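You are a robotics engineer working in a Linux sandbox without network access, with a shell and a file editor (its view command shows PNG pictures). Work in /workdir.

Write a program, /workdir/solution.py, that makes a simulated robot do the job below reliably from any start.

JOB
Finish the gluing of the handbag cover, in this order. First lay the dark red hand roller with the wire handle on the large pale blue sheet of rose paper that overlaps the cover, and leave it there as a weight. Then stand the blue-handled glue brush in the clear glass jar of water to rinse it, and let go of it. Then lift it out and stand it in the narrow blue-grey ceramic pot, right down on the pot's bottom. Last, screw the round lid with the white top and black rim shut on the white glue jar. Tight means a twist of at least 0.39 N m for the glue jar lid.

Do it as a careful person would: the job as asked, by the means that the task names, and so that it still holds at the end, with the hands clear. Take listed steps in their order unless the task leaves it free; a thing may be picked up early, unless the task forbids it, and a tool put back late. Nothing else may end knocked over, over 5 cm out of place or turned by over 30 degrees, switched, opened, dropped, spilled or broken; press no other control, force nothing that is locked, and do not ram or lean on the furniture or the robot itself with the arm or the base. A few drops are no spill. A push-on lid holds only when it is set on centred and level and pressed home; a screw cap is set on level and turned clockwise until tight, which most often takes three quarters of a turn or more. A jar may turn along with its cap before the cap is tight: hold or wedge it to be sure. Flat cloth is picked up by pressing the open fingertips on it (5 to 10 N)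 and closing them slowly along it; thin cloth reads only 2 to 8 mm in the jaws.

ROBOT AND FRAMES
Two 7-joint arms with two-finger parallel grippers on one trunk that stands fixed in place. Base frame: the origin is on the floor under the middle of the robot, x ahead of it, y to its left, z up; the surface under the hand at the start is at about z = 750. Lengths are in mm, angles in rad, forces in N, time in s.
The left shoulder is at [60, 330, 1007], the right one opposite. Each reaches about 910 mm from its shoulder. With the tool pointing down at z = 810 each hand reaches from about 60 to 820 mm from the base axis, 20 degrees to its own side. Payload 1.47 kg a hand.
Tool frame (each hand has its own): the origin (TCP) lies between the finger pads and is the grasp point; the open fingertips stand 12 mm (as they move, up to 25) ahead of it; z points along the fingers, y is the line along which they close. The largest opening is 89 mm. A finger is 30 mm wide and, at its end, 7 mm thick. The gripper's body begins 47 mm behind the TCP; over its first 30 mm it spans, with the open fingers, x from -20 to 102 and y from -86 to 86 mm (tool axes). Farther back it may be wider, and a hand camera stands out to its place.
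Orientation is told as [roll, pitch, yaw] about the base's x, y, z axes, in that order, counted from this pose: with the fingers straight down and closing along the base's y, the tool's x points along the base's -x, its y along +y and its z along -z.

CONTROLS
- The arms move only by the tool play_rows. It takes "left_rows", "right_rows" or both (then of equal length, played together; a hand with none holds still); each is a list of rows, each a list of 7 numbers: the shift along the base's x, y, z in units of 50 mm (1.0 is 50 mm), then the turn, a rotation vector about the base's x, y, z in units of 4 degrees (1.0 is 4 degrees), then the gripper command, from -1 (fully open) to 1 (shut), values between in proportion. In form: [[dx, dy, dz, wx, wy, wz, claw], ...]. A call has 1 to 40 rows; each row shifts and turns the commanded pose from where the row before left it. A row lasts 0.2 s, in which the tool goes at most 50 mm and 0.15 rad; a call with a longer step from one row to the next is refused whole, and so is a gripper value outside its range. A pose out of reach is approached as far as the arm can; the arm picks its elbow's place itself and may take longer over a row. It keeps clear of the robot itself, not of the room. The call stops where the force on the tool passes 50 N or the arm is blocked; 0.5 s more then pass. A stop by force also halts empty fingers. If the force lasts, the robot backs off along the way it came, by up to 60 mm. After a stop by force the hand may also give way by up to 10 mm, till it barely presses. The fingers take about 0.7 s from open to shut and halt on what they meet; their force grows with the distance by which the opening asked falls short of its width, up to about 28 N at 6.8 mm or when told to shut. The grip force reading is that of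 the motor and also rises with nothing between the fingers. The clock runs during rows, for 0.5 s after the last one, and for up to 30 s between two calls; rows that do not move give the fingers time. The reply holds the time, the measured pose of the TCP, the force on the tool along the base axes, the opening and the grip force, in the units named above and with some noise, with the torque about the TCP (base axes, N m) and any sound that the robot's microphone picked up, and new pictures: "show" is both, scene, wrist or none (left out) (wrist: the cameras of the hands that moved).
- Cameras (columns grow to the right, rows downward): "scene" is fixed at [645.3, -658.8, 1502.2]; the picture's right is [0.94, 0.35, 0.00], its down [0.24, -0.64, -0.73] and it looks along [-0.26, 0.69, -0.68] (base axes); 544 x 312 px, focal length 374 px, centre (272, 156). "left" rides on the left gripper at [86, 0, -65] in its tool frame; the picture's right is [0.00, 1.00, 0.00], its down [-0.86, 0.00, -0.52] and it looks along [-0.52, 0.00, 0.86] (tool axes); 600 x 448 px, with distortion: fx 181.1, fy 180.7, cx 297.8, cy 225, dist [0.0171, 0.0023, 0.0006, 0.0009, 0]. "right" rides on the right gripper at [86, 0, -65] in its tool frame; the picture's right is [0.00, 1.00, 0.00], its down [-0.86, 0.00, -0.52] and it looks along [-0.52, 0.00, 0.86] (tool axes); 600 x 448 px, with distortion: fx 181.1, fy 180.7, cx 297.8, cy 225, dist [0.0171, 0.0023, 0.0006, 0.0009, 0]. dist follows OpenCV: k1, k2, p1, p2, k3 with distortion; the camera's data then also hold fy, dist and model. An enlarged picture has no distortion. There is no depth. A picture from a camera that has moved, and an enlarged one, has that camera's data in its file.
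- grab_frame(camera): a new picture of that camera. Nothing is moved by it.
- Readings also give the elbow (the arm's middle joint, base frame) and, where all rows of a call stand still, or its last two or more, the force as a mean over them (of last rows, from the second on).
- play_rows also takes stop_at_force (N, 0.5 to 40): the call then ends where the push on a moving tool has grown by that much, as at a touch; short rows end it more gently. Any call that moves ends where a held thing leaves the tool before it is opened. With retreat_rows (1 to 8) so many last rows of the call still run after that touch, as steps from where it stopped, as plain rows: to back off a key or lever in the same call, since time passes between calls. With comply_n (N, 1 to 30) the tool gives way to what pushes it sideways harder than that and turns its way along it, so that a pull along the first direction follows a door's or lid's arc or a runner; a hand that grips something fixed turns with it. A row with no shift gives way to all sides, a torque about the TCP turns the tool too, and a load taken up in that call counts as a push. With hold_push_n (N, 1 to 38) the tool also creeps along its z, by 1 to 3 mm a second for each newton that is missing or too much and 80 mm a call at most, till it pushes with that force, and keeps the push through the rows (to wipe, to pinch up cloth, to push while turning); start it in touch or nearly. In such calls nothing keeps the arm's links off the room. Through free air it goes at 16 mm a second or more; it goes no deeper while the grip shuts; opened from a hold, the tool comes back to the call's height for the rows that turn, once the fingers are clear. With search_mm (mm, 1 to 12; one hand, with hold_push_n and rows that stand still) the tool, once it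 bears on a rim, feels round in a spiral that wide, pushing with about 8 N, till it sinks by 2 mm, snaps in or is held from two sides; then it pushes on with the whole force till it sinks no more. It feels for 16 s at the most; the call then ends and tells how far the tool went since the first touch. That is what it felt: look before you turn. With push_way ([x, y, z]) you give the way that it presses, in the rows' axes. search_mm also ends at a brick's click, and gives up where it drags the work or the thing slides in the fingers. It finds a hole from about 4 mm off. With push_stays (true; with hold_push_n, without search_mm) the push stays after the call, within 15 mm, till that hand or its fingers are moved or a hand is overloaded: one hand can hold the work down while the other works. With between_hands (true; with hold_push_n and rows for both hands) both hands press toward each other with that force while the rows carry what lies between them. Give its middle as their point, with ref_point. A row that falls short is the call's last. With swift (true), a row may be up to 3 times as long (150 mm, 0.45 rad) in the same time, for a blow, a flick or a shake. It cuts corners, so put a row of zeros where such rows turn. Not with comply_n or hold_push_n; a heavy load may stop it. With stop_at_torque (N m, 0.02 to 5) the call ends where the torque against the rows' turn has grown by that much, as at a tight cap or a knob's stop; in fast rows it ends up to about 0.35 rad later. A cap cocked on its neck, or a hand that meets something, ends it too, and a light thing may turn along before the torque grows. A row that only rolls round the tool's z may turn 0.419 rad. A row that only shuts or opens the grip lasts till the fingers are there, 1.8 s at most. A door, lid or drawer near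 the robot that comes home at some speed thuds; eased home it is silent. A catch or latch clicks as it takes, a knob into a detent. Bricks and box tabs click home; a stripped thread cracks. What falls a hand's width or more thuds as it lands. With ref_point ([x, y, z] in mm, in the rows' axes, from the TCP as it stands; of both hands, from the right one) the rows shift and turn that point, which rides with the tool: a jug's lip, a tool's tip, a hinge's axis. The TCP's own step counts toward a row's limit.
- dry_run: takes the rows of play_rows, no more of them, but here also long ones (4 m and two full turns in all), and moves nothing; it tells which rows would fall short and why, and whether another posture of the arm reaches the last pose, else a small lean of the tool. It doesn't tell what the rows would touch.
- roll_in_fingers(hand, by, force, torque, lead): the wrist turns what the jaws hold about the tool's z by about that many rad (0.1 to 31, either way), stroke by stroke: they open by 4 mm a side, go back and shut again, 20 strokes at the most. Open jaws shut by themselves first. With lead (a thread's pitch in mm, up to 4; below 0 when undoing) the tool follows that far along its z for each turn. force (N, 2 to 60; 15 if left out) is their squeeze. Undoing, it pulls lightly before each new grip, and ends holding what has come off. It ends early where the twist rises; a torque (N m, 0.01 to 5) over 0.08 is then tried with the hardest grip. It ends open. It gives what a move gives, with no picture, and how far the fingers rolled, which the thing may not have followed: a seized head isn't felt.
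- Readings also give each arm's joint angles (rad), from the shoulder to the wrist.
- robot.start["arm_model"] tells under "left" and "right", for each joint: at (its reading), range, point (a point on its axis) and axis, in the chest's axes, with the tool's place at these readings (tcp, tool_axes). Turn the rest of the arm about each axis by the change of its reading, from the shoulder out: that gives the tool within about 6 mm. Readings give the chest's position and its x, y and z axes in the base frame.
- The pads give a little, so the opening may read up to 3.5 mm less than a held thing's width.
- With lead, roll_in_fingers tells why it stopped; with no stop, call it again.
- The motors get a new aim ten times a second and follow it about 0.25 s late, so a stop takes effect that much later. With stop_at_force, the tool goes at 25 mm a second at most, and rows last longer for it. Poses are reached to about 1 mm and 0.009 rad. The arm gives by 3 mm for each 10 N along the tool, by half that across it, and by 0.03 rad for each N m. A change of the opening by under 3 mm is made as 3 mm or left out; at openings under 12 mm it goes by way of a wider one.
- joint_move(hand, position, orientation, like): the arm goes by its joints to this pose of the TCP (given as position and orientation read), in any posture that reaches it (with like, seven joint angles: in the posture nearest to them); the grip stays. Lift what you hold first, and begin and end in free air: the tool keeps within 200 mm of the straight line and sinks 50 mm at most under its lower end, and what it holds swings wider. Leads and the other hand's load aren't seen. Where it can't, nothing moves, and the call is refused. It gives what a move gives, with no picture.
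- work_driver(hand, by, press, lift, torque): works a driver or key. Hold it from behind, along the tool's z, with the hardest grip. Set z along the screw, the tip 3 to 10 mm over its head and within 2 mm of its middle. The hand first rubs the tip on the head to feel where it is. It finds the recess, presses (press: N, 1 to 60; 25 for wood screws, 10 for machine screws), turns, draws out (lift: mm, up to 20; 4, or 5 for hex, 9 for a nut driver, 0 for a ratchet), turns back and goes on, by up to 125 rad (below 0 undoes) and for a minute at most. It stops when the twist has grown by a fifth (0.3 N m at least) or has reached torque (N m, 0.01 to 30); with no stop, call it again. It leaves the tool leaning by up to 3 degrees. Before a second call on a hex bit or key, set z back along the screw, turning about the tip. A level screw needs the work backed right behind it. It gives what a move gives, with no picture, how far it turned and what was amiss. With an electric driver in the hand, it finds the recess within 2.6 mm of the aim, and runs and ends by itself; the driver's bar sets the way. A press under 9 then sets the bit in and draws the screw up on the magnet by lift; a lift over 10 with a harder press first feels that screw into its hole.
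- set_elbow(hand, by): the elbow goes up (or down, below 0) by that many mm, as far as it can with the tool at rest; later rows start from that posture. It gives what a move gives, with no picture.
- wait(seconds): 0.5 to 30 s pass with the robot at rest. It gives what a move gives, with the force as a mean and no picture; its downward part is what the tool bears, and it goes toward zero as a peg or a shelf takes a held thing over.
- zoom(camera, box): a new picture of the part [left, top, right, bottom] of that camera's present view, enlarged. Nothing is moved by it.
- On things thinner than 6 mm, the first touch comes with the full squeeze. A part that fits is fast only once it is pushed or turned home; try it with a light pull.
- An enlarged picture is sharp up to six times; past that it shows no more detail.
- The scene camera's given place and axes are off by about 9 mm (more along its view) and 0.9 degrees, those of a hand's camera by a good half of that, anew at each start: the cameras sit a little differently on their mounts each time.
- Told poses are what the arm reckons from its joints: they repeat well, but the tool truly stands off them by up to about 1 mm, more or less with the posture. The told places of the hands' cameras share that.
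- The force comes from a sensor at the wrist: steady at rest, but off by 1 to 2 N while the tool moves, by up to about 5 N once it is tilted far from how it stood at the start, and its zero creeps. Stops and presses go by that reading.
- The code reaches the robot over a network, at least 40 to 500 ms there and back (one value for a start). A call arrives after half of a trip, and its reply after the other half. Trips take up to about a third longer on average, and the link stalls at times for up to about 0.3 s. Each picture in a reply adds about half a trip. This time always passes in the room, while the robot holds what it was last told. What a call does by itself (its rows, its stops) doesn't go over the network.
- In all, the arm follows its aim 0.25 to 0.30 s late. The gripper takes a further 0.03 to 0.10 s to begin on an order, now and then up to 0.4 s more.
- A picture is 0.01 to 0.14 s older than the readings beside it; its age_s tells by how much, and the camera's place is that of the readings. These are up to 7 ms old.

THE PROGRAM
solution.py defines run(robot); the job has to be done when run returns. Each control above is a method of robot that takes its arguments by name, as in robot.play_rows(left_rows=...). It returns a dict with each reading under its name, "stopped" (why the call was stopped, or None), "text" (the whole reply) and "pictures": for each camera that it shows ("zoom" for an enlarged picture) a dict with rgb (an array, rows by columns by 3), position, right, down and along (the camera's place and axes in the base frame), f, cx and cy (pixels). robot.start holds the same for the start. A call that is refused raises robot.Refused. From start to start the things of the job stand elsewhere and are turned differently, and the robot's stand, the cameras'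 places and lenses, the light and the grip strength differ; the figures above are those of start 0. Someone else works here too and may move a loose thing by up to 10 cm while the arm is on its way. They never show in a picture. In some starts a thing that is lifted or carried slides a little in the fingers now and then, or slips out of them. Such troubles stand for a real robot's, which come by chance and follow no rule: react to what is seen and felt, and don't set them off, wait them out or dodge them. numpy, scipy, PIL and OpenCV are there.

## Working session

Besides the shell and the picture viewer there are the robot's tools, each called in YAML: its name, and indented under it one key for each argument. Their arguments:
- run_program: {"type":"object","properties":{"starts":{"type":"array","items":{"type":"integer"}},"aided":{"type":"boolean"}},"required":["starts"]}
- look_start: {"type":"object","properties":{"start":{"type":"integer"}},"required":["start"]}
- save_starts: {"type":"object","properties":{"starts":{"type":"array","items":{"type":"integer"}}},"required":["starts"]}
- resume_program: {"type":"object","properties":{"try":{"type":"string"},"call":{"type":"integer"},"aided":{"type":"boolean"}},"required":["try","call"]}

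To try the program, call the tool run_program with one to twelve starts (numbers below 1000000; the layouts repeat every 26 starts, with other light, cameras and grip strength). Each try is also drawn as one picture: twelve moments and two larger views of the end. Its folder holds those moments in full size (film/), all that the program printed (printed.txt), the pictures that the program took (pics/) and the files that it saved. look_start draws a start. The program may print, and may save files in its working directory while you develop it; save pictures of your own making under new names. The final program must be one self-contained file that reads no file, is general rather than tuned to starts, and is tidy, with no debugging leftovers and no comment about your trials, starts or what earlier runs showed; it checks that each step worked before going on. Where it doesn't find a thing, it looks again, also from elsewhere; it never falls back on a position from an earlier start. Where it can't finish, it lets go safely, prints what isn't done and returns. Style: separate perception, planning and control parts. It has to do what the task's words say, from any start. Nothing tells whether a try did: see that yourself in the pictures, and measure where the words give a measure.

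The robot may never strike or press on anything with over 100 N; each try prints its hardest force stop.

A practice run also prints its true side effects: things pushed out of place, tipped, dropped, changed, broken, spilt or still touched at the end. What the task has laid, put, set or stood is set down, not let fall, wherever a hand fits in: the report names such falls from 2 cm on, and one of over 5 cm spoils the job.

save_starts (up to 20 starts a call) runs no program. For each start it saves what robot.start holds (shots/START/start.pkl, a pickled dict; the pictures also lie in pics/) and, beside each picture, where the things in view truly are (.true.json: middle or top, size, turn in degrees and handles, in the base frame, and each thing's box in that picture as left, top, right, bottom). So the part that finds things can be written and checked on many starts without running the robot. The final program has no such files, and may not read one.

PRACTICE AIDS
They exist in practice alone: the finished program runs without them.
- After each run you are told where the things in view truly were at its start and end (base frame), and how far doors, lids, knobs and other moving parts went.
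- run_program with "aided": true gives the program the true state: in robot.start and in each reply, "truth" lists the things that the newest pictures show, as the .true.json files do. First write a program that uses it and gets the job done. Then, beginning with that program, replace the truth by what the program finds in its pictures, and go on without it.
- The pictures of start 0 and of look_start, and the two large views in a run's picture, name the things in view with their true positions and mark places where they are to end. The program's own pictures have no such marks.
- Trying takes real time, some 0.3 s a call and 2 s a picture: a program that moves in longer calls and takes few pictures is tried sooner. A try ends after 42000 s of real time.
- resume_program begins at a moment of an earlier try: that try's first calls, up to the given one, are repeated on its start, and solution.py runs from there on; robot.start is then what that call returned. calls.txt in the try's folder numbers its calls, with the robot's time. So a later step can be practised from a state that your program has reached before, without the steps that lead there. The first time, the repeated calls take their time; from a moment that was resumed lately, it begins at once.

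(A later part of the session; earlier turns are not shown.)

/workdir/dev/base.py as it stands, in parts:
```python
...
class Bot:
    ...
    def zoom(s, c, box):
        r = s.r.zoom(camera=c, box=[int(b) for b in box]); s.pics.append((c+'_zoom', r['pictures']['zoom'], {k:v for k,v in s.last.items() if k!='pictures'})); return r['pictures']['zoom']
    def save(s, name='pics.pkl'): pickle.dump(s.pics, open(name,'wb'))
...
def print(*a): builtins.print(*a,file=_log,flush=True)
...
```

run_program:
  starts: [26014,35817,45620,55423,65226,75029,84832,94635,104438,114241,124044,133847]

```text
start 26014: the program ran to its end; ended at 471 s after 232 calls; force stops 0; side effects: none; picture: runs/027_start26014/film.png
truly, at the start (base frame, mm): brayer middle [547.0, -40.0, 753.0], turned -78.0 degrees; rose paper middle [568.0, 197.0, 751.0], its own corners [[452.0, 253.0, 750.0], [477.0, 107.0, 750.0], [684.0, 142.0, 750.0], [659.0, 288.0, 751.0]], 100% lying open; glue brush middle [270.0, -47.0, 757.0], turned 0.0 degrees; rinse jar top [317.0, 229.0, 755.0], turned 91.0 degrees; brush pot top [220.0, -420.0, 755.0], turned -140.0 degrees; glue jar middle [350.0, 4.0, 787.0], turned 101.0 degrees; bone folder middle [485.0, -234.0, 753.0], turned -76.0 degrees; ink dauber middle [580.0, -190.0, 783.0], turned -90.0 degrees; rinsing jar middle [317.0, 229.0, 797.0], turned 91.0 degrees; rubber stamp middle [590.0, -275.0, 763.0], turned -78.0 degrees; eraser middle [545.0, -355.0, 756.0], turned -20.0 degrees; brayer roller middle [597.0, -29.0, 761.0], turned to 0.0 degrees (shut 0.0, open 360.0); glue jar lid middle [660.0, -114.0, 756.0], turned -90.0 degrees; rubber stamp middle [655.0, -295.0, 763.0], turned -98.0 degrees; card tag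 middle [515.0, -435.0, 750.0], turned -84.0 degrees; brush pot middle [220.0, -420.0, 792.0], turned -140.0 degrees
truly, at the end (base frame, mm): brayer middle [555.0, 194.0, 754.0], turned -79.0 degrees; rose paper middle [568.0, 197.0, 751.0], its own corners [[452.0, 253.0, 750.0], [477.0, 107.0, 750.0], [684.0, 142.0, 750.0], [659.0, 288.0, 751.0]], 100% lying open; glue brush middle [228.0, -435.0, 841.0], turned -156.0 degrees; rinse jar top [317.0, 229.0, 755.0], turned 91.0 degrees; brush pot top [220.0, -420.0, 755.0], turned -140.0 degrees; glue jar middle [349.0, 4.0, 787.0], turned 100.0 degrees; brush pot middle [220.0, -420.0, 792.0], turned -140.0 degrees
truly, parts that move: brayer roller turns from 0 (shut) to 360 (open) degrees: 0 at the start, -10.3 to 0 on the way, -5.1 at the end; handbag cover spine turns from 90 (shut) to 0 (open) degrees: -0.4 at the start, -0.4 to -0.4 on the way, -0.4 at the end; handbag cover back panel turns from 90 (shut) to 0 (open) degrees: -7.8 at the start, -7.8 to -7.8 on the way, -7.8 at the end; handbag cover top strip turns from 90 (shut) to 0 (open) degrees: 97.9 at the start, 97.9 to 97.9 on the way, 97.9 at the end; handbag cover flap turns from 90 (shut) to 0 (open) degrees: 90.3 at the start, 90.3 to 90.3 on the way, 90.3 at the end; green card leaf turns from 180 (shut) to 0 (open) degrees: 158 at the start, 158 to 158 on the way, 158 at the end
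The lid has taken a twist of 0.64 N m.
The job is done.

start 35817: the program ran to its end; ended at 518 s after 226 calls; force stops 0; side effects: none; picture: runs/027_start35817/film.png
truly, at the start (base frame, mm): brayer middle [647.0, -40.0, 753.0], turned -78.0 degrees; rose paper middle [668.0, 197.0, 751.0], its own corners [[552.0, 253.0, 750.0], [577.0, 107.0, 750.0], [784.0, 142.0, 750.0], [759.0, 288.0, 751.0]], 100% lying open; glue brush middle [370.0, -47.0, 757.0], turned 0.0 degrees; rinse jar top [394.0, 129.0, 755.0], turned 137.0 degrees; brush pot top [391.0, -304.0, 755.0], turned 153.0 degrees; glue jar middle [515.0, -14.0, 787.0], turned 59.0 degrees; rinsing jar middle [394.0, 129.0, 797.0], turned 137.0 degrees; brush pot middle [391.0, -304.0, 792.0], turned 153.0 degrees; bone folder middle [585.0, -234.0, 753.0], turned -76.0 degrees; ink dauber middle [680.0, -190.0, 783.0], turned -90.0 degrees; eraser middle [645.0, -355.0, 756.0], turned -20.0 degrees; handbag cover middle [691.0, 225.0, 750.0], turned -80.0 degrees; rubber stamp middle [690.0, -275.0, 763.0], turned -78.0 degrees; handbag cover spine middle [680.0, 288.0, 751.0], turned to -0.4 degrees (shut 90.0, open 0.0); handbag cover back panel middle [669.0, 347.0, 757.0], turned to -7.8 degrees (shut 90.0, open 0.0); card tag middle [615.0, -435.0, 750.0], turned -84.0 degrees
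truly, at the end (base frame, mm): brayer middle [654.0, 194.0, 754.0], turned -79.0 degrees; rose paper middle [668.0, 197.0, 751.0], its own corners [[552.0, 252.0, 750.0], [577.0, 106.0, 750.0], [784.0, 142.0, 750.0], [759.0, 288.0, 751.0]], 100% lying open; glue brush middle [406.0, -312.0, 841.0], turned 56.0 degrees; rinse jar top [394.0, 129.0, 755.0], turned 137.0 degrees; brush pot top [391.0, -304.0, 755.0], turned 153.0 degrees; glue jar middle [516.0, -13.0, 787.0], turned 60.0 degrees; brush pot middle [391.0, -304.0, 792.0], turned 153.0 degrees
truly, parts that move: handbag cover spine turns from 90 (shut) to 0 (open) degrees: -0.4 at the start, -0.4 to -0.4 on the way, -0.4 at the end; handbag cover back panel turns from 90 (shut) to 0 (open) degrees: -7.8 at the start, -7.8 to -7.8 on the way, -7.8 at the end; brayer roller turns from 0 (shut) to 360 (open) degrees: 0 at the start, -13.5 to 0 on the way, -5.1 at the end; handbag cover flap turns from 90 (shut) to 0 (open) degrees: 90.3 at the start, 90.3 to 90.3 on the way, 90.3 at the end; handbag cover top strip turns from 90 (shut) to 0 (open) degrees: 97.9 at the start, 97.9 to 97.9 on the way, 97.9 at the end; green card leaf turns from 180 (shut) to 0 (open) degrees: 158 at the start, 158 to 158 on the way, 158 at the end
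The lid has taken a twist of 0.59 N m.
The job is done.

start 45620: the program ran to its end; ended at 428 s after 226 calls; force stops 0; side effects: none; picture: runs/027_start45620/film.png
truly, at the start (base frame, mm): brayer middle [547.0, 10.0, 753.0], turned -77.0 degrees; rose paper middle [568.0, 247.0, 751.0], its own corners [[452.0, 303.0, 750.0], [477.0, 157.0, 750.0], [684.0, 192.0, 750.0], [659.0, 338.0, 751.0]], 100% lying open; glue brush middle [270.0, 3.0, 757.0], turned 0.0 degrees; rinse jar top [295.0, 255.0, 755.0], turned 99.0 degrees; brush pot top [313.0, -219.0, 755.0], turned 34.0 degrees; glue jar middle [349.0, 85.0, 787.0], turned 161.0 degrees; rinsing jar middle [295.0, 255.0, 797.0], turned 99.0 degrees; handbag cover spine middle [580.0, 338.0, 751.0], turned to -0.4 degrees (shut 90.0, open 0.0); handbag cover back panel middle [569.0, 397.0, 757.0], turned to -7.8 degrees (shut 90.0, open 0.0); handbag cover middle [591.0, 275.0, 750.0], turned -80.0 degrees; brush pot middle [313.0, -219.0, 792.0], turned 34.0 degrees; bone folder middle [485.0, -184.0, 753.0], turned -76.0 degrees; ink dauber middle [580.0, -140.0, 783.0], turned -90.0 degrees; emery board middle [625.0, 556.0, 751.0], turned -89.0 degrees; rubber stamp middle [590.0, -225.0, 763.0], turned -78.0 degrees; brayer roller middle [597.0, 22.0, 761.0], turned to 0.0 degrees (shut 0.0, open 360.0)
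truly, at the end (base frame, mm): brayer middle [552.0, 246.0, 754.0], turned -79.0 degrees; rose paper middle [568.0, 247.0, 751.0], its own corners [[452.0, 303.0, 750.0], [477.0, 157.0, 750.0], [684.0, 192.0, 750.0], [659.0, 338.0, 751.0]], 100% lying open; glue brush middle [305.0, -233.0, 839.0], turned -34.0 degrees; rinse jar top [295.0, 255.0, 755.0], turned 99.0 degrees; brush pot top [313.0, -219.0, 755.0], turned 34.0 degrees; glue jar middle [351.0, 85.0, 787.0], turned 162.0 degrees; rinsing jar middle [295.0, 255.0, 797.0], turned 99.0 degrees
truly, parts that move: handbag cover spine turns from 90 (shut) to 0 (open) degrees: -0.4 at the start, -0.4 to -0.4 on the way, -0.4 at the end; handbag cover back panel turns from 90 (shut) to 0 (open) degrees: -7.8 at the start, -7.8 to -7.8 on the way, -7.8 at the end; brayer roller turns from 0 (shut) to 360 (open) degrees: 0 at the start, -4.4 to 0.3 on the way, -0.1 at the end; handbag cover top strip turns from 90 (shut) to 0 (open) degrees: 97.9 at the start, 97.9 to 97.9 on the way, 97.9 at the end; green card leaf turns from 180 (shut) to 0 (open) degrees: 158 at the start, 158 to 158 on the way, 158 at the end; handbag cover flap turns from 90 (shut) to 0 (open) degrees: 90.3 at the start, 90.3 to 90.3 on the way, 90.3 at the end
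The lid has taken a twist of 0.55 N m.
The job is done.

start 55423: the program ran to its end; ended at 559 s after 236 calls; force stops 0; side effects: none; picture: runs/027_start55423/film.png
truly, at the start (base frame, mm): brayer middle [597.0, -90.0, 753.0], turned -78.0 degrees; rose paper middle [618.0, 147.0, 751.0], its own corners [[502.0, 203.0, 750.0], [527.0, 57.0, 750.0], [734.0, 92.0, 750.0], [709.0, 238.0, 751.0]], 100% lying open; glue brush middle [320.0, -97.0, 757.0], turned 0.0 degrees; rinse jar top [380.0, 53.0, 755.0], turned 68.0 degrees; brush pot top [385.0, -328.0, 755.0], turned 58.0 degrees; glue jar middle [442.0, -79.0, 787.0], turned -166.0 degrees; rinsing jar middle [380.0, 53.0, 797.0], turned 68.0 degrees; brush pot middle [385.0, -328.0, 792.0], turned 58.0 degrees; handbag cover middle [641.0, 175.0, 750.0], turned -80.0 degrees; handbag cover spine middle [630.0, 238.0, 751.0], turned to -0.4 degrees (shut 90.0, open 0.0); bone folder middle [535.0, -284.0, 753.0], turned -76.0 degrees; handbag cover back panel middle [619.0, 297.0, 757.0], turned to -7.8 degrees (shut 90.0, open 0.0); brayer roller middle [647.0, -79.0, 761.0], turned to 0.0 degrees (shut 0.0, open 360.0); ink dauber middle [630.0, -240.0, 783.0], turned -90.0 degrees; eraser middle [595.0, -405.0, 756.0], turned -20.0 degrees; rubber stamp middle [640.0, -325.0, 763.0], turned -78.0 degrees
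truly, at the end (base frame, mm): brayer middle [603.0, 144.0, 754.0], turned -78.0 degrees; rose paper middle [618.0, 147.0, 751.0], its own corners [[502.0, 202.0, 750.0], [527.0, 57.0, 750.0], [734.0, 92.0, 750.0], [709.0, 238.0, 751.0]], 100% lying open; glue brush middle [380.0, -344.0, 842.0], turned -5.0 degrees; rinse jar top [380.0, 53.0, 755.0], turned 68.0 degrees; brush pot top [385.0, -328.0, 755.0], turned 58.0 degrees; glue jar middle [443.0, -80.0, 787.0], turned -170.0 degrees; brush pot middle [385.0, -328.0, 792.0], turned 58.0 degrees
truly, parts that move: handbag cover spine turns from 90 (shut) to 0 (open) degrees: -0.4 at the start, -0.4 to -0.4 on the way, -0.4 at the end; handbag cover back panel turns from 90 (shut) to 0 (open) degrees: -7.8 at the start, -7.8 to -7.8 on the way, -7.8 at the end; brayer roller turns from 0 (shut) to 360 (open) degrees: 0 at the start, -11.3 to 0 on the way, -5.5 at the end; handbag cover top strip turns from 90 (shut) to 0 (open) degrees: 97.9 at the start, 97.9 to 97.9 on the way, 97.9 at the end; handbag cover flap turns from 90 (shut) to 0 (open) degrees: 90.3 at the start, 90.3 to 90.3 on the way, 90.3 at the end
The lid has taken a twist of 0.57 N m.
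The job is done.

start 65226: the program ran to its end; ended at 520 s after 224 calls; force stops 0; side effects: none; picture: runs/027_start65226/film.png
truly, at the start (base frame, mm): brayer middle [647.0, -90.0, 753.0], turned -78.0 degrees; rose paper middle [668.0, 147.0, 751.0], its own corners [[552.0, 203.0, 750.0], [577.0, 57.0, 750.0], [784.0, 92.0, 750.0], [759.0, 238.0, 751.0]], 100% lying open; glue brush middle [370.0, -97.0, 757.0], turned 0.0 degrees; rinse jar top [443.0, 116.0, 755.0], turned 172.0 degrees; brush pot top [508.0, -491.0, 755.0], turned 70.0 degrees; glue jar middle [467.0, -84.0, 787.0], turned 131.0 degrees; rinsing jar middle [443.0, 116.0, 797.0], turned 172.0 degrees; bone folder middle [585.0, -284.0, 753.0], turned -76.0 degrees; ink dauber middle [680.0, -240.0, 783.0], turned -90.0 degrees; brush pot middle [508.0, -491.0, 792.0], turned 70.0 degrees; rubber stamp middle [690.0, -325.0, 763.0], turned -78.0 degrees
truly, at the end (base frame, mm): brayer middle [654.0, 145.0, 754.0], turned -79.0 degrees; rose paper middle [668.0, 147.0, 751.0], its own corners [[552.0, 202.0, 750.0], [577.0, 57.0, 750.0], [784.0, 92.0, 750.0], [759.0, 238.0, 751.0]], 100% lying open; glue brush middle [506.0, -507.0, 841.0], turned -6.0 degrees; rinse jar top [443.0, 116.0, 755.0], turned 172.0 degrees; brush pot top [508.0, -491.0, 755.0], turned 70.0 degrees; glue jar middle [467.0, -85.0, 787.0], turned 133.0 degrees; brush pot middle [508.0, -491.0, 792.0], turned 70.0 degrees
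truly, parts that move: handbag cover spine turns from 90 (shut) to 0 (open) degrees: -0.4 at the start, -0.4 to -0.4 on the way, -0.4 at the end; handbag cover back panel turns from 90 (shut) to 0 (open) degrees: -7.8 at the start, -7.8 to -7.8 on the way, -7.8 at the end; brayer roller turns from 0 (shut) to 360 (open) degrees: 0 at the start, -10.3 to 0 on the way, -4.1 at the end; handbag cover top strip turns from 90 (shut) to 0 (open) degrees: 97.9 at the start, 97.9 to 97.9 on the way, 97.9 at the end; handbag cover flap turns from 90 (shut) to 0 (open) degrees: 90.3 at the start, 90.3 to 90.3 on the way, 90.3 at the end; green card leaf turns from 180 (shut) to 0 (open) degrees: 158 at the start, 158 to 158 on the way, 158 at the end; yellow card leaf turns from 180 (shut) to 0 (open) degrees: 158 at the start, 158 to 158 on the way, 158 at the end
The lid has taken a twist of 0.60 N m.
The job is done.

start 75029: the program ran to its end; ended at 562 s after 226 calls; force stops 0; side effects: none; picture: runs/027_start75029/film.png
truly, at the start (base frame, mm): brayer middle [647.0, -90.0, 753.0], turned -78.0 degrees; rose paper middle [668.0, 147.0, 751.0], its own corners [[552.0, 203.0, 750.0], [577.0, 57.0, 750.0], [784.0, 92.0, 750.0], [759.0, 238.0, 751.0]], 100% lying open; glue brush middle [370.0, -97.0, 757.0], turned 0.0 degrees; rinse jar top [415.0, 70.0, 755.0], turned 22.0 degrees; brush pot top [518.0, -38.0, 755.0], turned -15.0 degrees; glue jar middle [406.0, -348.0, 787.0], turned 130.0 degrees; rinsing jar middle [415.0, 70.0, 797.0], turned 22.0 degrees; brush pot middle [518.0, -38.0, 792.0], turned -15.0 degrees; handbag cover middle [691.0, 175.0, 750.0], turned -80.0 degrees; brayer roller middle [697.0, -79.0, 761.0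], turned to 0.0 degrees (shut 0.0, open 360.0); handbag cover spine middle [680.0, 238.0, 751.0], turned to -0.4 degrees (shut 90.0, open 0.0); bone folder middle [585.0, -284.0, 753.0], turned -76.0 degrees; handbag cover back panel middle [669.0, 297.0, 757.0], turned to -7.8 degrees (shut 90.0, open 0.0); pencil middle [757.0, -65.0, 754.0], turned -62.0 degrees; ink dauber middle [680.0, -240.0, 783.0], turned -90.0 degrees
truly, at the end (base frame, mm): brayer middle [653.0, 145.0, 754.0], turned -79.0 degrees; rose paper middle [668.0, 147.0, 751.0], its own corners [[552.0, 202.0, 750.0], [577.0, 56.0, 750.0], [784.0, 92.0, 750.0], [759.0, 238.0, 751.0]], 100% lying open; glue brush middle [534.0, -38.0, 842.0], turned 90.0 degrees; rinse jar top [415.0, 70.0, 755.0], turned 22.0 degrees; brush pot top [518.0, -38.0, 755.0], turned -15.0 degrees; glue jar middle [410.0, -346.0, 787.0], turned 130.0 degrees; glue jar lid middle [410.0, -346.0, 820.0], turned 68.0 degrees
truly, parts that move: brayer roller turns from 0 (shut) to 360 (open) degrees: 0 at the start, -10.7 to 0 on the way, -2.4 at the end; handbag cover spine turns from 90 (shut) to 0 (open) degrees: -0.4 at the start, -0.4 to -0.4 on the way, -0.4 at the end; handbag cover back panel turns from 90 (shut) to 0 (open) degrees: -7.8 at the start, -7.8 to -7.8 on the way, -7.8 at the end; handbag cover top strip turns from 90 (shut) to 0 (open) degrees: 97.9 at the start, 97.9 to 97.9 on the way, 97.9 at the end; handbag cover flap turns from 90 (shut) to 0 (open) degrees: 90.3 at the start, 90.3 to 90.3 on the way, 90.3 at the end
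The lid has taken a twist of 0.65 N m.
The job is done.

start 84832: the program ran to its end; ended at 539 s after 232 calls; force stops 0; side effects: none; picture: runs/027_start84832/film.png
truly, at the start (base frame, mm): brayer middle [597.0, -90.0, 753.0], turned -78.0 degrees; rose paper middle [618.0, 147.0, 751.0], its own corners [[502.0, 203.0, 750.0], [527.0, 57.0, 750.0], [734.0, 92.0, 750.0], [709.0, 238.0, 751.0]], 100% lying open; glue brush middle [320.0, -97.0, 757.0], turned 0.0 degrees; rinse jar top [339.0, 71.0, 755.0], turned 8.0 degrees; brush pot top [285.0, -275.0, 755.0], turned -7.0 degrees; glue jar middle [411.0, -181.0, 787.0], turned -122.0 degrees; rinsing jar middle [339.0, 71.0, 797.0], turned 8.0 degrees; brush pot middle [285.0, -275.0, 792.0], turned -7.0 degrees; bone folder middle [535.0, -284.0, 753.0], turned -76.0 degrees; handbag cover middle [641.0, 175.0, 750.0], turned -80.0 degrees; ink dauber middle [630.0, -240.0, 783.0], turned -90.0 degrees; handbag cover spine middle [630.0, 238.0, 751.0], turned to -0.4 degrees (shut 90.0, open 0.0); brayer roller middle [647.0, -79.0, 761.0], turned to 0.0 degrees (shut 0.0, open 360.0); eraser middle [595.0, -405.0, 756.0], turned -20.0 degrees; handbag cover back panel middle [619.0, 297.0, 757.0], turned to -7.8 degrees (shut 90.0, open 0.0); rubber stamp middle [640.0, -325.0, 763.0], turned -78.0 degrees
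truly, at the end (base frame, mm): brayer middle [603.0, 143.0, 754.0], turned -78.0 degrees; rose paper middle [618.0, 147.0, 751.0], its own corners [[502.0, 202.0, 750.0], [527.0, 57.0, 750.0], [734.0, 92.0, 750.0], [709.0, 238.0, 751.0]], 100% lying open; glue brush middle [273.0, -287.0, 841.0], turned -41.0 degrees; rinse jar top [339.0, 71.0, 755.0], turned 8.0 degrees; brush pot top [285.0, -275.0, 755.0], turned -7.0 degrees; glue jar middle [410.0, -181.0, 787.0], turned -123.0 degrees; brush pot middle [285.0, -275.0, 792.0], turned -7.0 degrees
truly, parts that move: handbag cover spine turns from 90 (shut) to 0 (open) degrees: -0.4 at the start, -0.4 to -0.4 on the way, -0.4 at the end; brayer roller turns from 0 (shut) to 360 (open) degrees: 0 at the start, -5.2 to 4.7 on the way, 4.7 at the end; handbag cover back panel turns from 90 (shut) to 0 (open) degrees: -7.8 at the start, -7.8 to -7.8 on the way, -7.8 at the end; handbag cover top strip turns from 90 (shut) to 0 (open) degrees: 97.9 at the start, 97.9 to 97.9 on the way, 97.9 at the end; handbag cover flap turns from 90 (shut) to 0 (open) degrees: 90.3 at the start, 90.3 to 90.3 on the way, 90.3 at the end
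The lid has taken a twist of 0.61 N m.
The job is done.

start 94635: the program ran to its end; ended at 470 s after 233 calls; force stops 0; side effects: none; picture: runs/027_start94635/film.png
truly, at the start (base frame, mm): brayer middle [547.0, -40.0, 753.0], turned -77.0 degrees; rose paper middle [568.0, 197.0, 751.0], its own corners [[452.0, 253.0, 750.0], [477.0, 107.0, 750.0], [684.0, 142.0, 750.0], [659.0, 288.0, 751.0]], 100% lying open; glue brush middle [270.0, -47.0, 757.0], turned 0.0 degrees; rinse jar top [407.0, 349.0, 755.0], turned 34.0 degrees; brush pot top [334.0, -147.0, 755.0], turned 58.0 degrees; glue jar middle [365.0, -31.0, 787.0], turned -19.0 degrees; brush pot middle [334.0, -147.0, 792.0], turned 58.0 degrees; ink dauber middle [580.0, -190.0, 783.0], turned -90.0 degrees; bone folder middle [485.0, -234.0, 753.0], turned -76.0 degrees; brayer roller middle [597.0, -28.0, 761.0], turned to 0.0 degrees (shut 0.0, open 360.0); rinsing jar middle [407.0, 349.0, 797.0], turned 34.0 degrees; rubber stamp middle [590.0, -275.0, 763.0], turned -78.0 degrees; glue jar lid middle [660.0, -113.0, 756.0], turned -90.0 degrees; eraser middle [545.0, -355.0, 756.0], turned -20.0 degrees; pencil middle [657.0, -14.0, 754.0], turned -62.0 degrees; rubber stamp middle [655.0, -295.0, 763.0], turned -98.0 degrees
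truly, at the end (base frame, mm): brayer middle [549.0, 193.0, 754.0], turned -79.0 degrees; rose paper middle [568.0, 198.0, 751.0], its own corners [[452.0, 253.0, 750.0], [477.0, 107.0, 750.0], [684.0, 142.0, 750.0], [659.0, 288.0, 751.0]], 100% lying open; glue brush middle [329.0, -162.0, 839.0], turned -19.0 degrees; rinse jar top [407.0, 349.0, 755.0], turned 34.0 degrees; brush pot top [334.0, -147.0, 755.0], turned 58.0 degrees; glue jar middle [364.0, -31.0, 787.0], turned -21.0 degrees; rinsing jar middle [407.0, 349.0, 797.0], turned 34.0 degrees
truly, parts that move: brayer roller turns from 0 (shut) to 360 (open) degrees: 0 at the start, -7.5 to 0 on the way, -5.8 at the end; handbag cover spine turns from 90 (shut) to 0 (open) degrees: -0.4 at the start, -0.4 to -0.4 on the way, -0.4 at the end; handbag cover back panel turns from 90 (shut) to 0 (open) degrees: -7.8 at the start, -7.8 to -7.8 on the way, -7.8 at the end; handbag cover top strip turns from 90 (shut) to 0 (open) degrees: 97.9 at the start, 97.9 to 97.9 on the way, 97.9 at the end; handbag cover flap turns from 90 (shut) to 0 (open) degrees: 90.3 at the start, 90.3 to 90.3 on the way, 90.3 at the end; green card leaf turns from 180 (shut) to 0 (open) degrees: 158 at the start, 158 to 158 on the way, 158 at the end
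The lid has taken a twist of 0.56 N m.
The job is done.

start 104438: the program ran to its end; ended at 551 s after 268 calls; force stops 0; side effects: none; picture: runs/027_start104438/film.png
truly, at the start (base frame, mm): brayer middle [597.0, -90.0, 753.0], turned -78.0 degrees; rose paper middle [618.0, 147.0, 751.0], its own corners [[502.0, 203.0, 750.0], [527.0, 57.0, 750.0], [734.0, 92.0, 750.0], [709.0, 238.0, 751.0]], 100% lying open; glue brush middle [320.0, -97.0, 757.0], turned 0.0 degrees; rinse jar top [322.0, 138.0, 755.0], turned -100.0 degrees; brush pot top [452.0, -343.0, 755.0], turned 124.0 degrees; glue jar middle [254.0, -166.0, 787.0], turned 91.0 degrees; brush pot middle [452.0, -343.0, 792.0], turned 124.0 degrees; rinsing jar middle [322.0, 138.0, 797.0], turned -100.0 degrees; bone folder middle [535.0, -284.0, 753.0], turned -76.0 degrees; ink dauber middle [630.0, -240.0, 783.0], turned -90.0 degrees; eraser middle [595.0, -405.0, 756.0], turned -20.0 degrees; rubber stamp middle [640.0, -325.0, 763.0], turned -78.0 degrees; card tag middle [565.0, -485.0, 750.0], turned -84.0 degrees; rubber stamp middle [705.0, -345.0, 763.0], turned -98.0 degrees; card tag middle [570.0, -565.0, 750.0], turned -94.0 degrees; brayer roller middle [647.0, -79.0, 761.0], turned to 0.0 degrees (shut 0.0, open 360.0)
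truly, at the end (base frame, mm): brayer middle [604.0, 143.0, 754.0], turned -78.0 degrees; rose paper middle [618.0, 147.0, 751.0], its own corners [[502.0, 202.0, 750.0], [527.0, 56.0, 750.0], [734.0, 92.0, 750.0], [709.0, 238.0, 751.0]], 100% lying open; glue brush middle [467.0, -337.0, 840.0], turned -65.0 degrees; rinse jar top [322.0, 138.0, 755.0], turned -100.0 degrees; brush pot top [452.0, -343.0, 755.0], turned 124.0 degrees; glue jar middle [255.0, -167.0, 787.0], turned 88.0 degrees; brush pot middle [452.0, -343.0, 792.0], turned 124.0 degrees
truly, parts that move: brayer roller turns from 0 (shut) to 360 (open) degrees: 0 at the start, -13.3 to 0 on the way, -8.3 at the end; handbag cover spine turns from 90 (shut) to 0 (open) degrees: -0.4 at the start, -0.4 to -0.4 on the way, -0.4 at the end; handbag cover back panel turns from 90 (shut) to 0 (open) degrees: -7.8 at the start, -7.8 to -7.8 on the way, -7.8 at the end; handbag cover top strip turns from 90 (shut) to 0 (open) degrees: 97.9 at the start, 97.9 to 97.9 on the way, 97.9 at the end; handbag cover flap turns from 90 (shut) to 0 (open) degrees: 90.3 at the start, 90.3 to 90.3 on the way, 90.3 at the end; green card leaf turns from 180 (shut) to 0 (open) degrees: 158 at the start, 158 to 158 on the way, 158 at the end
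Setback: the lid has slipped out of the fingers.
The lid has taken a twist of 0.61 N m.
The job is done.

start 114241: the program ran to its end; ended at 453 s after 227 calls; force stops 0; side effects: none; picture: runs/027_start114241/film.png
truly, at the start (base frame, mm): brayer middle [647.0, 10.0, 753.0], turned -78.0 degrees; rose paper middle [668.0, 247.0, 751.0], its own corners [[552.0, 303.0, 750.0], [577.0, 157.0, 750.0], [784.0, 192.0, 750.0], [759.0, 338.0, 751.0]], 100% lying open; glue brush middle [370.0, 3.0, 757.0], turned 0.0 degrees; rinse jar top [435.0, 173.0, 755.0], turned 119.0 degrees; brush pot top [465.0, -3.0, 755.0], turned -135.0 degrees; glue jar middle [415.0, -253.0, 787.0], turned 177.0 degrees; rinsing jar middle [435.0, 173.0, 797.0], turned 119.0 degrees; brush pot middle [465.0, -3.0, 792.0], turned -135.0 degrees; bone folder middle [585.0, -184.0, 753.0], turned -76.0 degrees; brayer roller middle [697.0, 21.0, 761.0], turned to 0.0 degrees (shut 0.0, open 360.0); ink dauber middle [680.0, -140.0, 783.0], turned -90.0 degrees; handbag cover middle [691.0, 275.0, 750.0], turned -80.0 degrees; rubber stamp middle [690.0, -225.0, 763.0], turned -78.0 degrees; eraser middle [645.0, -305.0, 756.0], turned -20.0 degrees; handbag cover spine middle [680.0, 338.0, 751.0], turned to -0.4 degrees (shut 90.0, open 0.0); pencil middle [757.0, 35.0, 754.0], turned -62.0 degrees
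truly, at the end (base frame, mm): brayer middle [653.0, 243.0, 754.0], turned -79.0 degrees; rose paper middle [668.0, 247.0, 751.0], its own corners [[552.0, 302.0, 750.0], [577.0, 156.0, 750.0], [784.0, 192.0, 750.0], [759.0, 338.0, 751.0]], 100% lying open; glue brush middle [481.0, 0.0, 842.0], turned 97.0 degrees; rinse jar top [435.0, 173.0, 755.0], turned 119.0 degrees; brush pot top [465.0, -3.0, 755.0], turned -135.0 degrees; glue jar middle [415.0, -252.0, 787.0], turned 176.0 degrees; glue jar lid middle [415.0, -252.0, 820.0], turned 82.0 degrees
truly, parts that move: brayer roller turns from 0 (shut) to 360 (open) degrees: 0 at the start, -6.4 to 0 on the way, -6.4 at the end; handbag cover spine turns from 90 (shut) to 0 (open) degrees: -0.4 at the start, -0.4 to -0.4 on the way, -0.4 at the end; handbag cover back panel turns from 90 (shut) to 0 (open) degrees: -7.8 at the start, -7.8 to -7.8 on the way, -7.8 at the end; green card leaf turns from 180 (shut) to 0 (open) degrees: 158 at the start, 158 to 158 on the way, 158 at the end; handbag cover flap turns from 90 (shut) to 0 (open) degrees: 90.3 at the start, 90.3 to 90.3 on the way, 90.3 at the end; handbag cover top strip turns from 90 (shut) to 0 (open) degrees: 97.9 at the start, 97.9 to 97.9 on the way, 97.9 at the end
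The lid has taken a twist of 0.63 N m.
The job is done.

start 124044: the program ran to its end; ended at 474 s after 230 calls; force stops 0; side effects: none; picture: runs/027_start124044/film.png
truly, at the start (base frame, mm): brayer middle [547.0, -40.0, 753.0], turned -78.0 degrees; rose paper middle [568.0, 197.0, 751.0], its own corners [[452.0, 253.0, 750.0], [477.0, 107.0, 750.0], [684.0, 142.0, 750.0], [659.0, 288.0, 751.0]], 100% lying open; glue brush middle [270.0, -47.0, 757.0], turned 0.0 degrees; rinse jar top [283.0, 146.0, 755.0], turned 125.0 degrees; brush pot top [366.0, -139.0, 755.0], turned -87.0 degrees; glue jar middle [345.0, 2.0, 787.0], turned -95.0 degrees; brush pot middle [366.0, -139.0, 792.0], turned -87.0 degrees; rinsing jar middle [283.0, 146.0, 797.0], turned 125.0 degrees; bone folder middle [485.0, -234.0, 753.0], turned -76.0 degrees; ink dauber middle [580.0, -190.0, 783.0], turned -90.0 degrees; rubber stamp middle [590.0, -275.0, 763.0], turned -78.0 degrees; handbag cover middle [591.0, 225.0, 750.0], turned -80.0 degrees; handbag cover spine middle [580.0, 288.0, 751.0], turned to -0.4 degrees (shut 90.0, open 0.0); handbag cover back panel middle [569.0, 347.0, 757.0], turned to -7.8 degrees (shut 90.0, open 0.0); eraser middle [545.0, -355.0, 756.0], turned -20.0 degrees; brayer roller middle [597.0, -29.0, 761.0], turned to 0.0 degrees (shut 0.0, open 360.0)
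truly, at the end (base frame, mm): brayer middle [550.0, 194.0, 754.0], turned -78.0 degrees; rose paper middle [568.0, 197.0, 751.0], its own corners [[452.0, 252.0, 750.0], [477.0, 106.0, 750.0], [684.0, 141.0, 750.0], [659.0, 287.0, 751.0]], 100% lying open; glue brush middle [381.0, -146.0, 842.0], turned 65.0 degrees; rinse jar top [283.0, 146.0, 755.0], turned 125.0 degrees; brush pot top [366.0, -139.0, 755.0], turned -87.0 degrees; glue jar middle [345.0, 1.0, 787.0], turned -94.0 degrees
truly, parts that move: handbag cover spine turns from 90 (shut) to 0 (open) degrees: -0.4 at the start, -0.4 to -0.4 on the way, -0.4 at the end; handbag cover back panel turns from 90 (shut) to 0 (open) degrees: -7.8 at the start, -7.8 to -7.8 on the way, -7.8 at the end; brayer roller turns from 0 (shut) to 360 (open) degrees: 0 at the start, -7 to 0 on the way, -1.1 at the end; handbag cover top strip turns from 90 (shut) to 0 (open) degrees: 97.9 at the start, 97.9 to 97.9 on the way, 97.9 at the end; handbag cover flap turns from 90 (shut) to 0 (open) degrees: 90.3 at the start, 90.3 to 90.3 on the way, 90.3 at the end; green card leaf turns from 180 (shut) to 0 (open) degrees: 158 at the start, 158 to 158 on the way, 158 at the end
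The lid has taken a twist of 0.57 N m.
The job is done.

start 133847: the program ran to its end; ended at 506 s after 230 calls; force stops 0; side effects: none; picture: runs/027_start133847/film.png
truly, at the start (base frame, mm): brayer middle [647.0, -90.0, 753.0], turned -78.0 degrees; rose paper middle [668.0, 147.0, 751.0], its own corners [[552.0, 203.0, 750.0], [577.0, 57.0, 750.0], [784.0, 92.0, 750.0], [759.0, 238.0, 751.0]], 100% lying open; glue brush middle [370.0, -97.0, 757.0], turned 0.0 degrees; rinse jar top [381.0, 288.0, 755.0], turned -65.0 degrees; brush pot top [391.0, -280.0, 755.0], turned -160.0 degrees; glue jar middle [518.0, -101.0, 787.0], turned -167.0 degrees; brush pot middle [391.0, -280.0, 792.0], turned -160.0 degrees; rinsing jar middle [381.0, 288.0, 797.0], turned -65.0 degrees; bone folder middle [585.0, -284.0, 753.0], turned -76.0 degrees; ink dauber middle [680.0, -240.0, 783.0], turned -90.0 degrees
truly, at the end (base frame, mm): brayer middle [644.0, 144.0, 754.0], turned -79.0 degrees; rose paper middle [668.0, 148.0, 751.0], its own corners [[552.0, 204.0, 750.0], [577.0, 58.0, 750.0], [784.0, 93.0, 750.0], [759.0, 239.0, 751.0]], 100% lying open; glue brush middle [405.0, -288.0, 841.0], turned 59.0 degrees; rinse jar top [381.0, 288.0, 755.0], turned -65.0 degrees; brush pot top [391.0, -280.0, 755.0], turned -160.0 degrees; glue jar middle [518.0, -101.0, 787.0], turned -167.0 degrees; rinsing jar middle [381.0, 288.0, 797.0], turned -65.0 degrees; brush pot middle [391.0, -280.0, 792.0], turned -160.0 degrees
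truly, parts that move: handbag cover spine turns from 90 (shut) to 0 (open) degrees: -0.4 at the start, -0.4 to -0.4 on the way, -0.4 at the end; handbag cover back panel turns from 90 (shut) to 0 (open) degrees: -7.8 at the start, -7.8 to -7.8 on the way, -7.8 at the end; brayer roller turns from 0 (shut) to 360 (open) degrees: 0 at the start, -7 to 0 on the way, -7 at the end; handbag cover top strip turns from 90 (shut) to 0 (open) degrees: 97.9 at the start, 97.9 to 97.9 on the way, 97.9 at the end; handbag cover flap turns from 90 (shut) to 0 (open) degrees: 90.3 at the start, 90.3 to 90.3 on the way, 90.3 at the end
The lid has taken a twist of 0.63 N m.
The job is done.
```

```bash
cd /workdir; d=runs/027_start104438; ls $d $d/film; ls $d/pics | wc -l; head -5 $d/calls.txt | cut -c1-200; python -c "
from PIL import Image; import glob
print(Image.open('$d/film.png').size, [Image.open(f).size for f in sorted(glob.glob('$d/film/*.png'))][:16])"
```

```text
runs/027_start104438:
calls.txt
film
film.png
pics
printed.txt
solution.py

runs/027_start104438/film:
00_0s.png
01_22s.png
02_54s.png
03_75s.png
04_103s.png
05_145s.png
06_174s.png
07_225s.png
08_287s.png
09_364s.png
10_466s.png
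11_551s.png
162
1 5.2 s joint_move
2 10.7 s joint_move
3 16.1 s joint_move
4 16.3 s grab_frame
5 19.4 s joint_move
(1280, 1000) [(640, 400), (640, 400), (640, 400), (640, 400), (640, 400), (640, 400), (640, 400), (640, 400), (640, 400), (640, 400), (640, 400), (640, 400)]
```

View /workdir/runs/027_start104438/film.png

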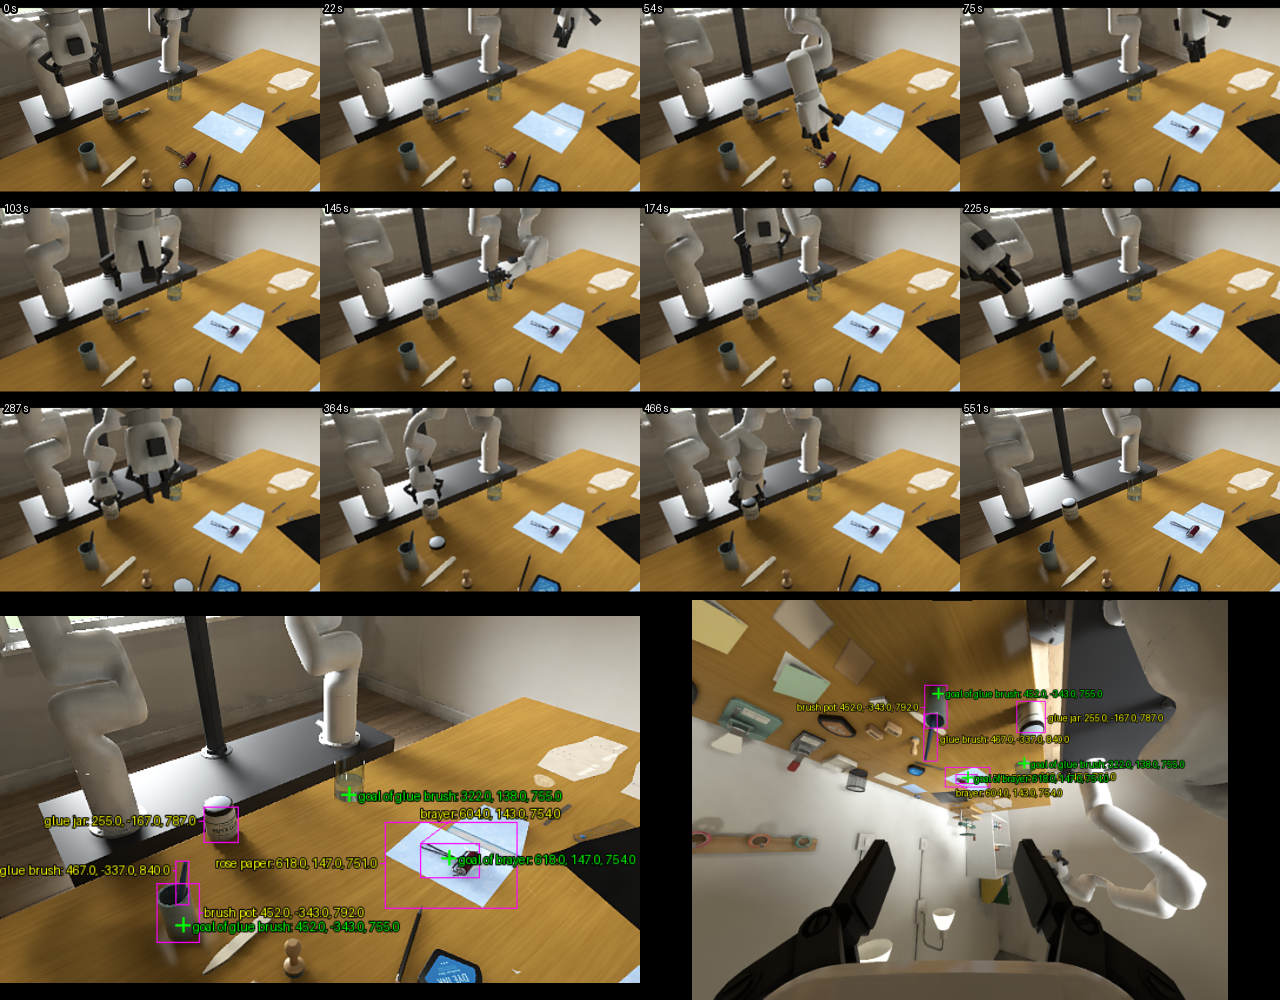

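```bash
cd /workdir; python - <<'EOF'
from PIL import Image, ImageDraw
import glob,re
ds=sorted(glob.glob('runs/027_start*'),key=lambda d:int(d.split('start')[1]))
W,H=480,300
M=Image.new('RGB',(3*W,4*H))
for k,d in enumerate(ds):
    f=sorted(glob.glob(d+'/film/*.png'))[-1]
    im=Image.open(f).convert('RGB').resize((W,H),Image.LANCZOS); ImageDraw.Draw(im).text((4,4),d.split('start')[1]+' '+f.split('/')[-1],fill=(255,255,0))
    M.paste(im,((k%3)*W,(k//3)*H))
M.save('v/ends27.png')
for d in ds: print(d, [f.split('_')[-1][:-4] for f in sorted(glob.glob(d+'/film/*.png'))])
EOF
ls runs/027_start26014/pics | head -80 | tr '\n' ' '
```

```text
runs/027_start26014 ['0s', '22s', '47s', '73s', '95s', '144s', '172s', '219s', '259s', '334s', '392s', '471s']
runs/027_start35817 ['0s', '24s', '51s', '76s', '99s', '147s', '182s', '236s', '288s', '368s', '432s', '518s']
runs/027_start45620 ['0s', '16s', '45s', '66s', '84s', '117s', '157s', '197s', '236s', '294s', '364s', '428s']
runs/027_start55423 ['0s', '25s', '53s', '79s', '110s', '158s', '190s', '248s', '317s', '392s', '460s', '559s']
runs/027_start65226 ['0s', '23s', '50s', '77s', '98s', '144s', '178s', '242s', '284s', '353s', '419s', '520s']
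runs/027_start75029 ['0s', '25s', '54s', '82s', '116s', '154s', '206s', '251s', '311s', '394s', '466s', '562s']
runs/027_start84832 ['0s', '24s', '52s', '80s', '102s', '149s', '181s', '238s', '290s', '375s', '442s', '539s']
runs/027_start94635 ['0s', '22s', '47s', '69s', '87s', '131s', '165s', '217s', '262s', '333s', '393s', '470s']
runs/027_start104438 ['0s', '22s', '54s', '75s', '103s', '145s', '174s', '225s', '287s', '364s', '466s', '551s']
runs/027_start114241 ['0s', '22s', '45s', '67s', '86s', '127s', '156s', '206s', '247s', '321s', '379s', '453s']
runs/027_start124044 ['0s', '16s', '47s', '64s', '94s', '129s', '168s', '207s', '271s', '334s', '412s', '474s']
runs/027_start133847 ['0s', '16s', '50s', '69s', '97s', '135s', '184s', '232s', '304s', '361s', '448s', '506s']
000_left.json 000_left.png 000_right.json 000_right.png 000_scene.json 000_scene.png 007_left.json 007_left.png 009_left.json 009_left.png 012_left.json 012_left.png 016_right.json 016_right.png 018_right.json 018_right.png 021_right.json 021_right.png 027_left.json 027_left.png 029_left.json 029_left.png 036_left.json 036_left.png 044_left.json 044_left.png 048_left.json 048_left.png 050_left.json 050_left.png 053_left.json 053_left.png 057_right.json 057_right.png 059_right.json 059_right.png 062_right.json 062_right.png 068_right.json 068_right.png 070_right.json 070_right.png 077_right.json 077_right.png 078_left.json 078_left.png 079_zoom.json 079_zoom.png 080_left.json 080_left.png 081_zoom.json 081_zoom.png 085_right.json 085_right.png 086_left.json 086_left.png 087_zoom.json 087_zoom.png 091_right.json 091_right.png 092_left.json 092_left.png 093_zoom.json 093_zoom.png 097_left.json 097_left.png 099_left.json 099_left.png 102_left.json 102_left.png 105_right.json 105_right.png 108_right.json 108_right.png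 110_right.json 110_right.png 116_right.json 116_right.png 117_left.json 117_left.png 
```

View /workdir/v/ends27.png

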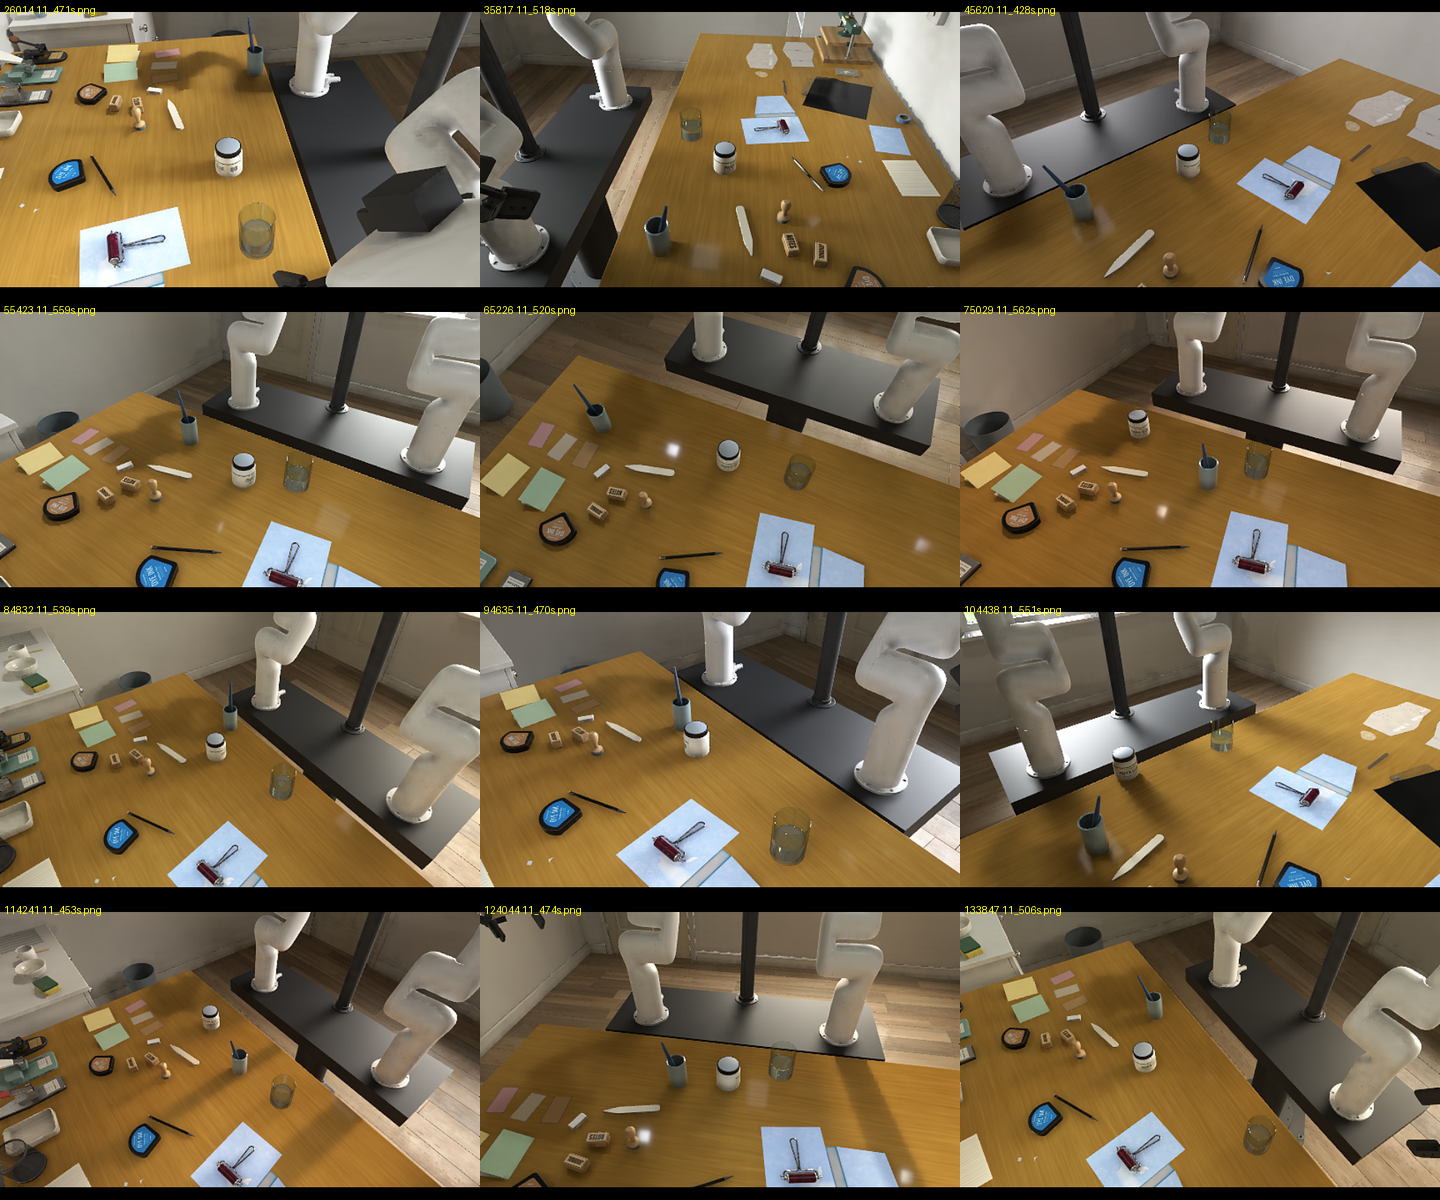

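```bash
cd /workdir; python - <<'EOF'
from PIL import Image, ImageDraw
import glob,re
ds=sorted(glob.glob('runs/027_start*'),key=lambda d:int(d.split('start')[1]))
W,H=360,270
M=Image.new('RGB',(4*W,3*H))
for k,d in enumerate(ds):
    zs=sorted(glob.glob(d+'/pics/*zoom.png'))
    ns=[int(z.split('/')[-1][:3]) for z in zs]
    # first zoom after the survey that follows the rinse
    i=next(j for j in range(1,len(ns)) if ns[j]-ns[j-1]>15)
    im=Image.open(zs[i]).convert('RGB').resize((W,H),Image.LANCZOS); ImageDraw.Draw(im).text((4,4),d.split('start')[1]+' '+zs[i].split('/')[-1],fill=(255,255,0))
    M.paste(im,((k%4)*W,(k//4)*H))
M.save('v/rinse27.png')
EOF
```

```text
(no output)
```

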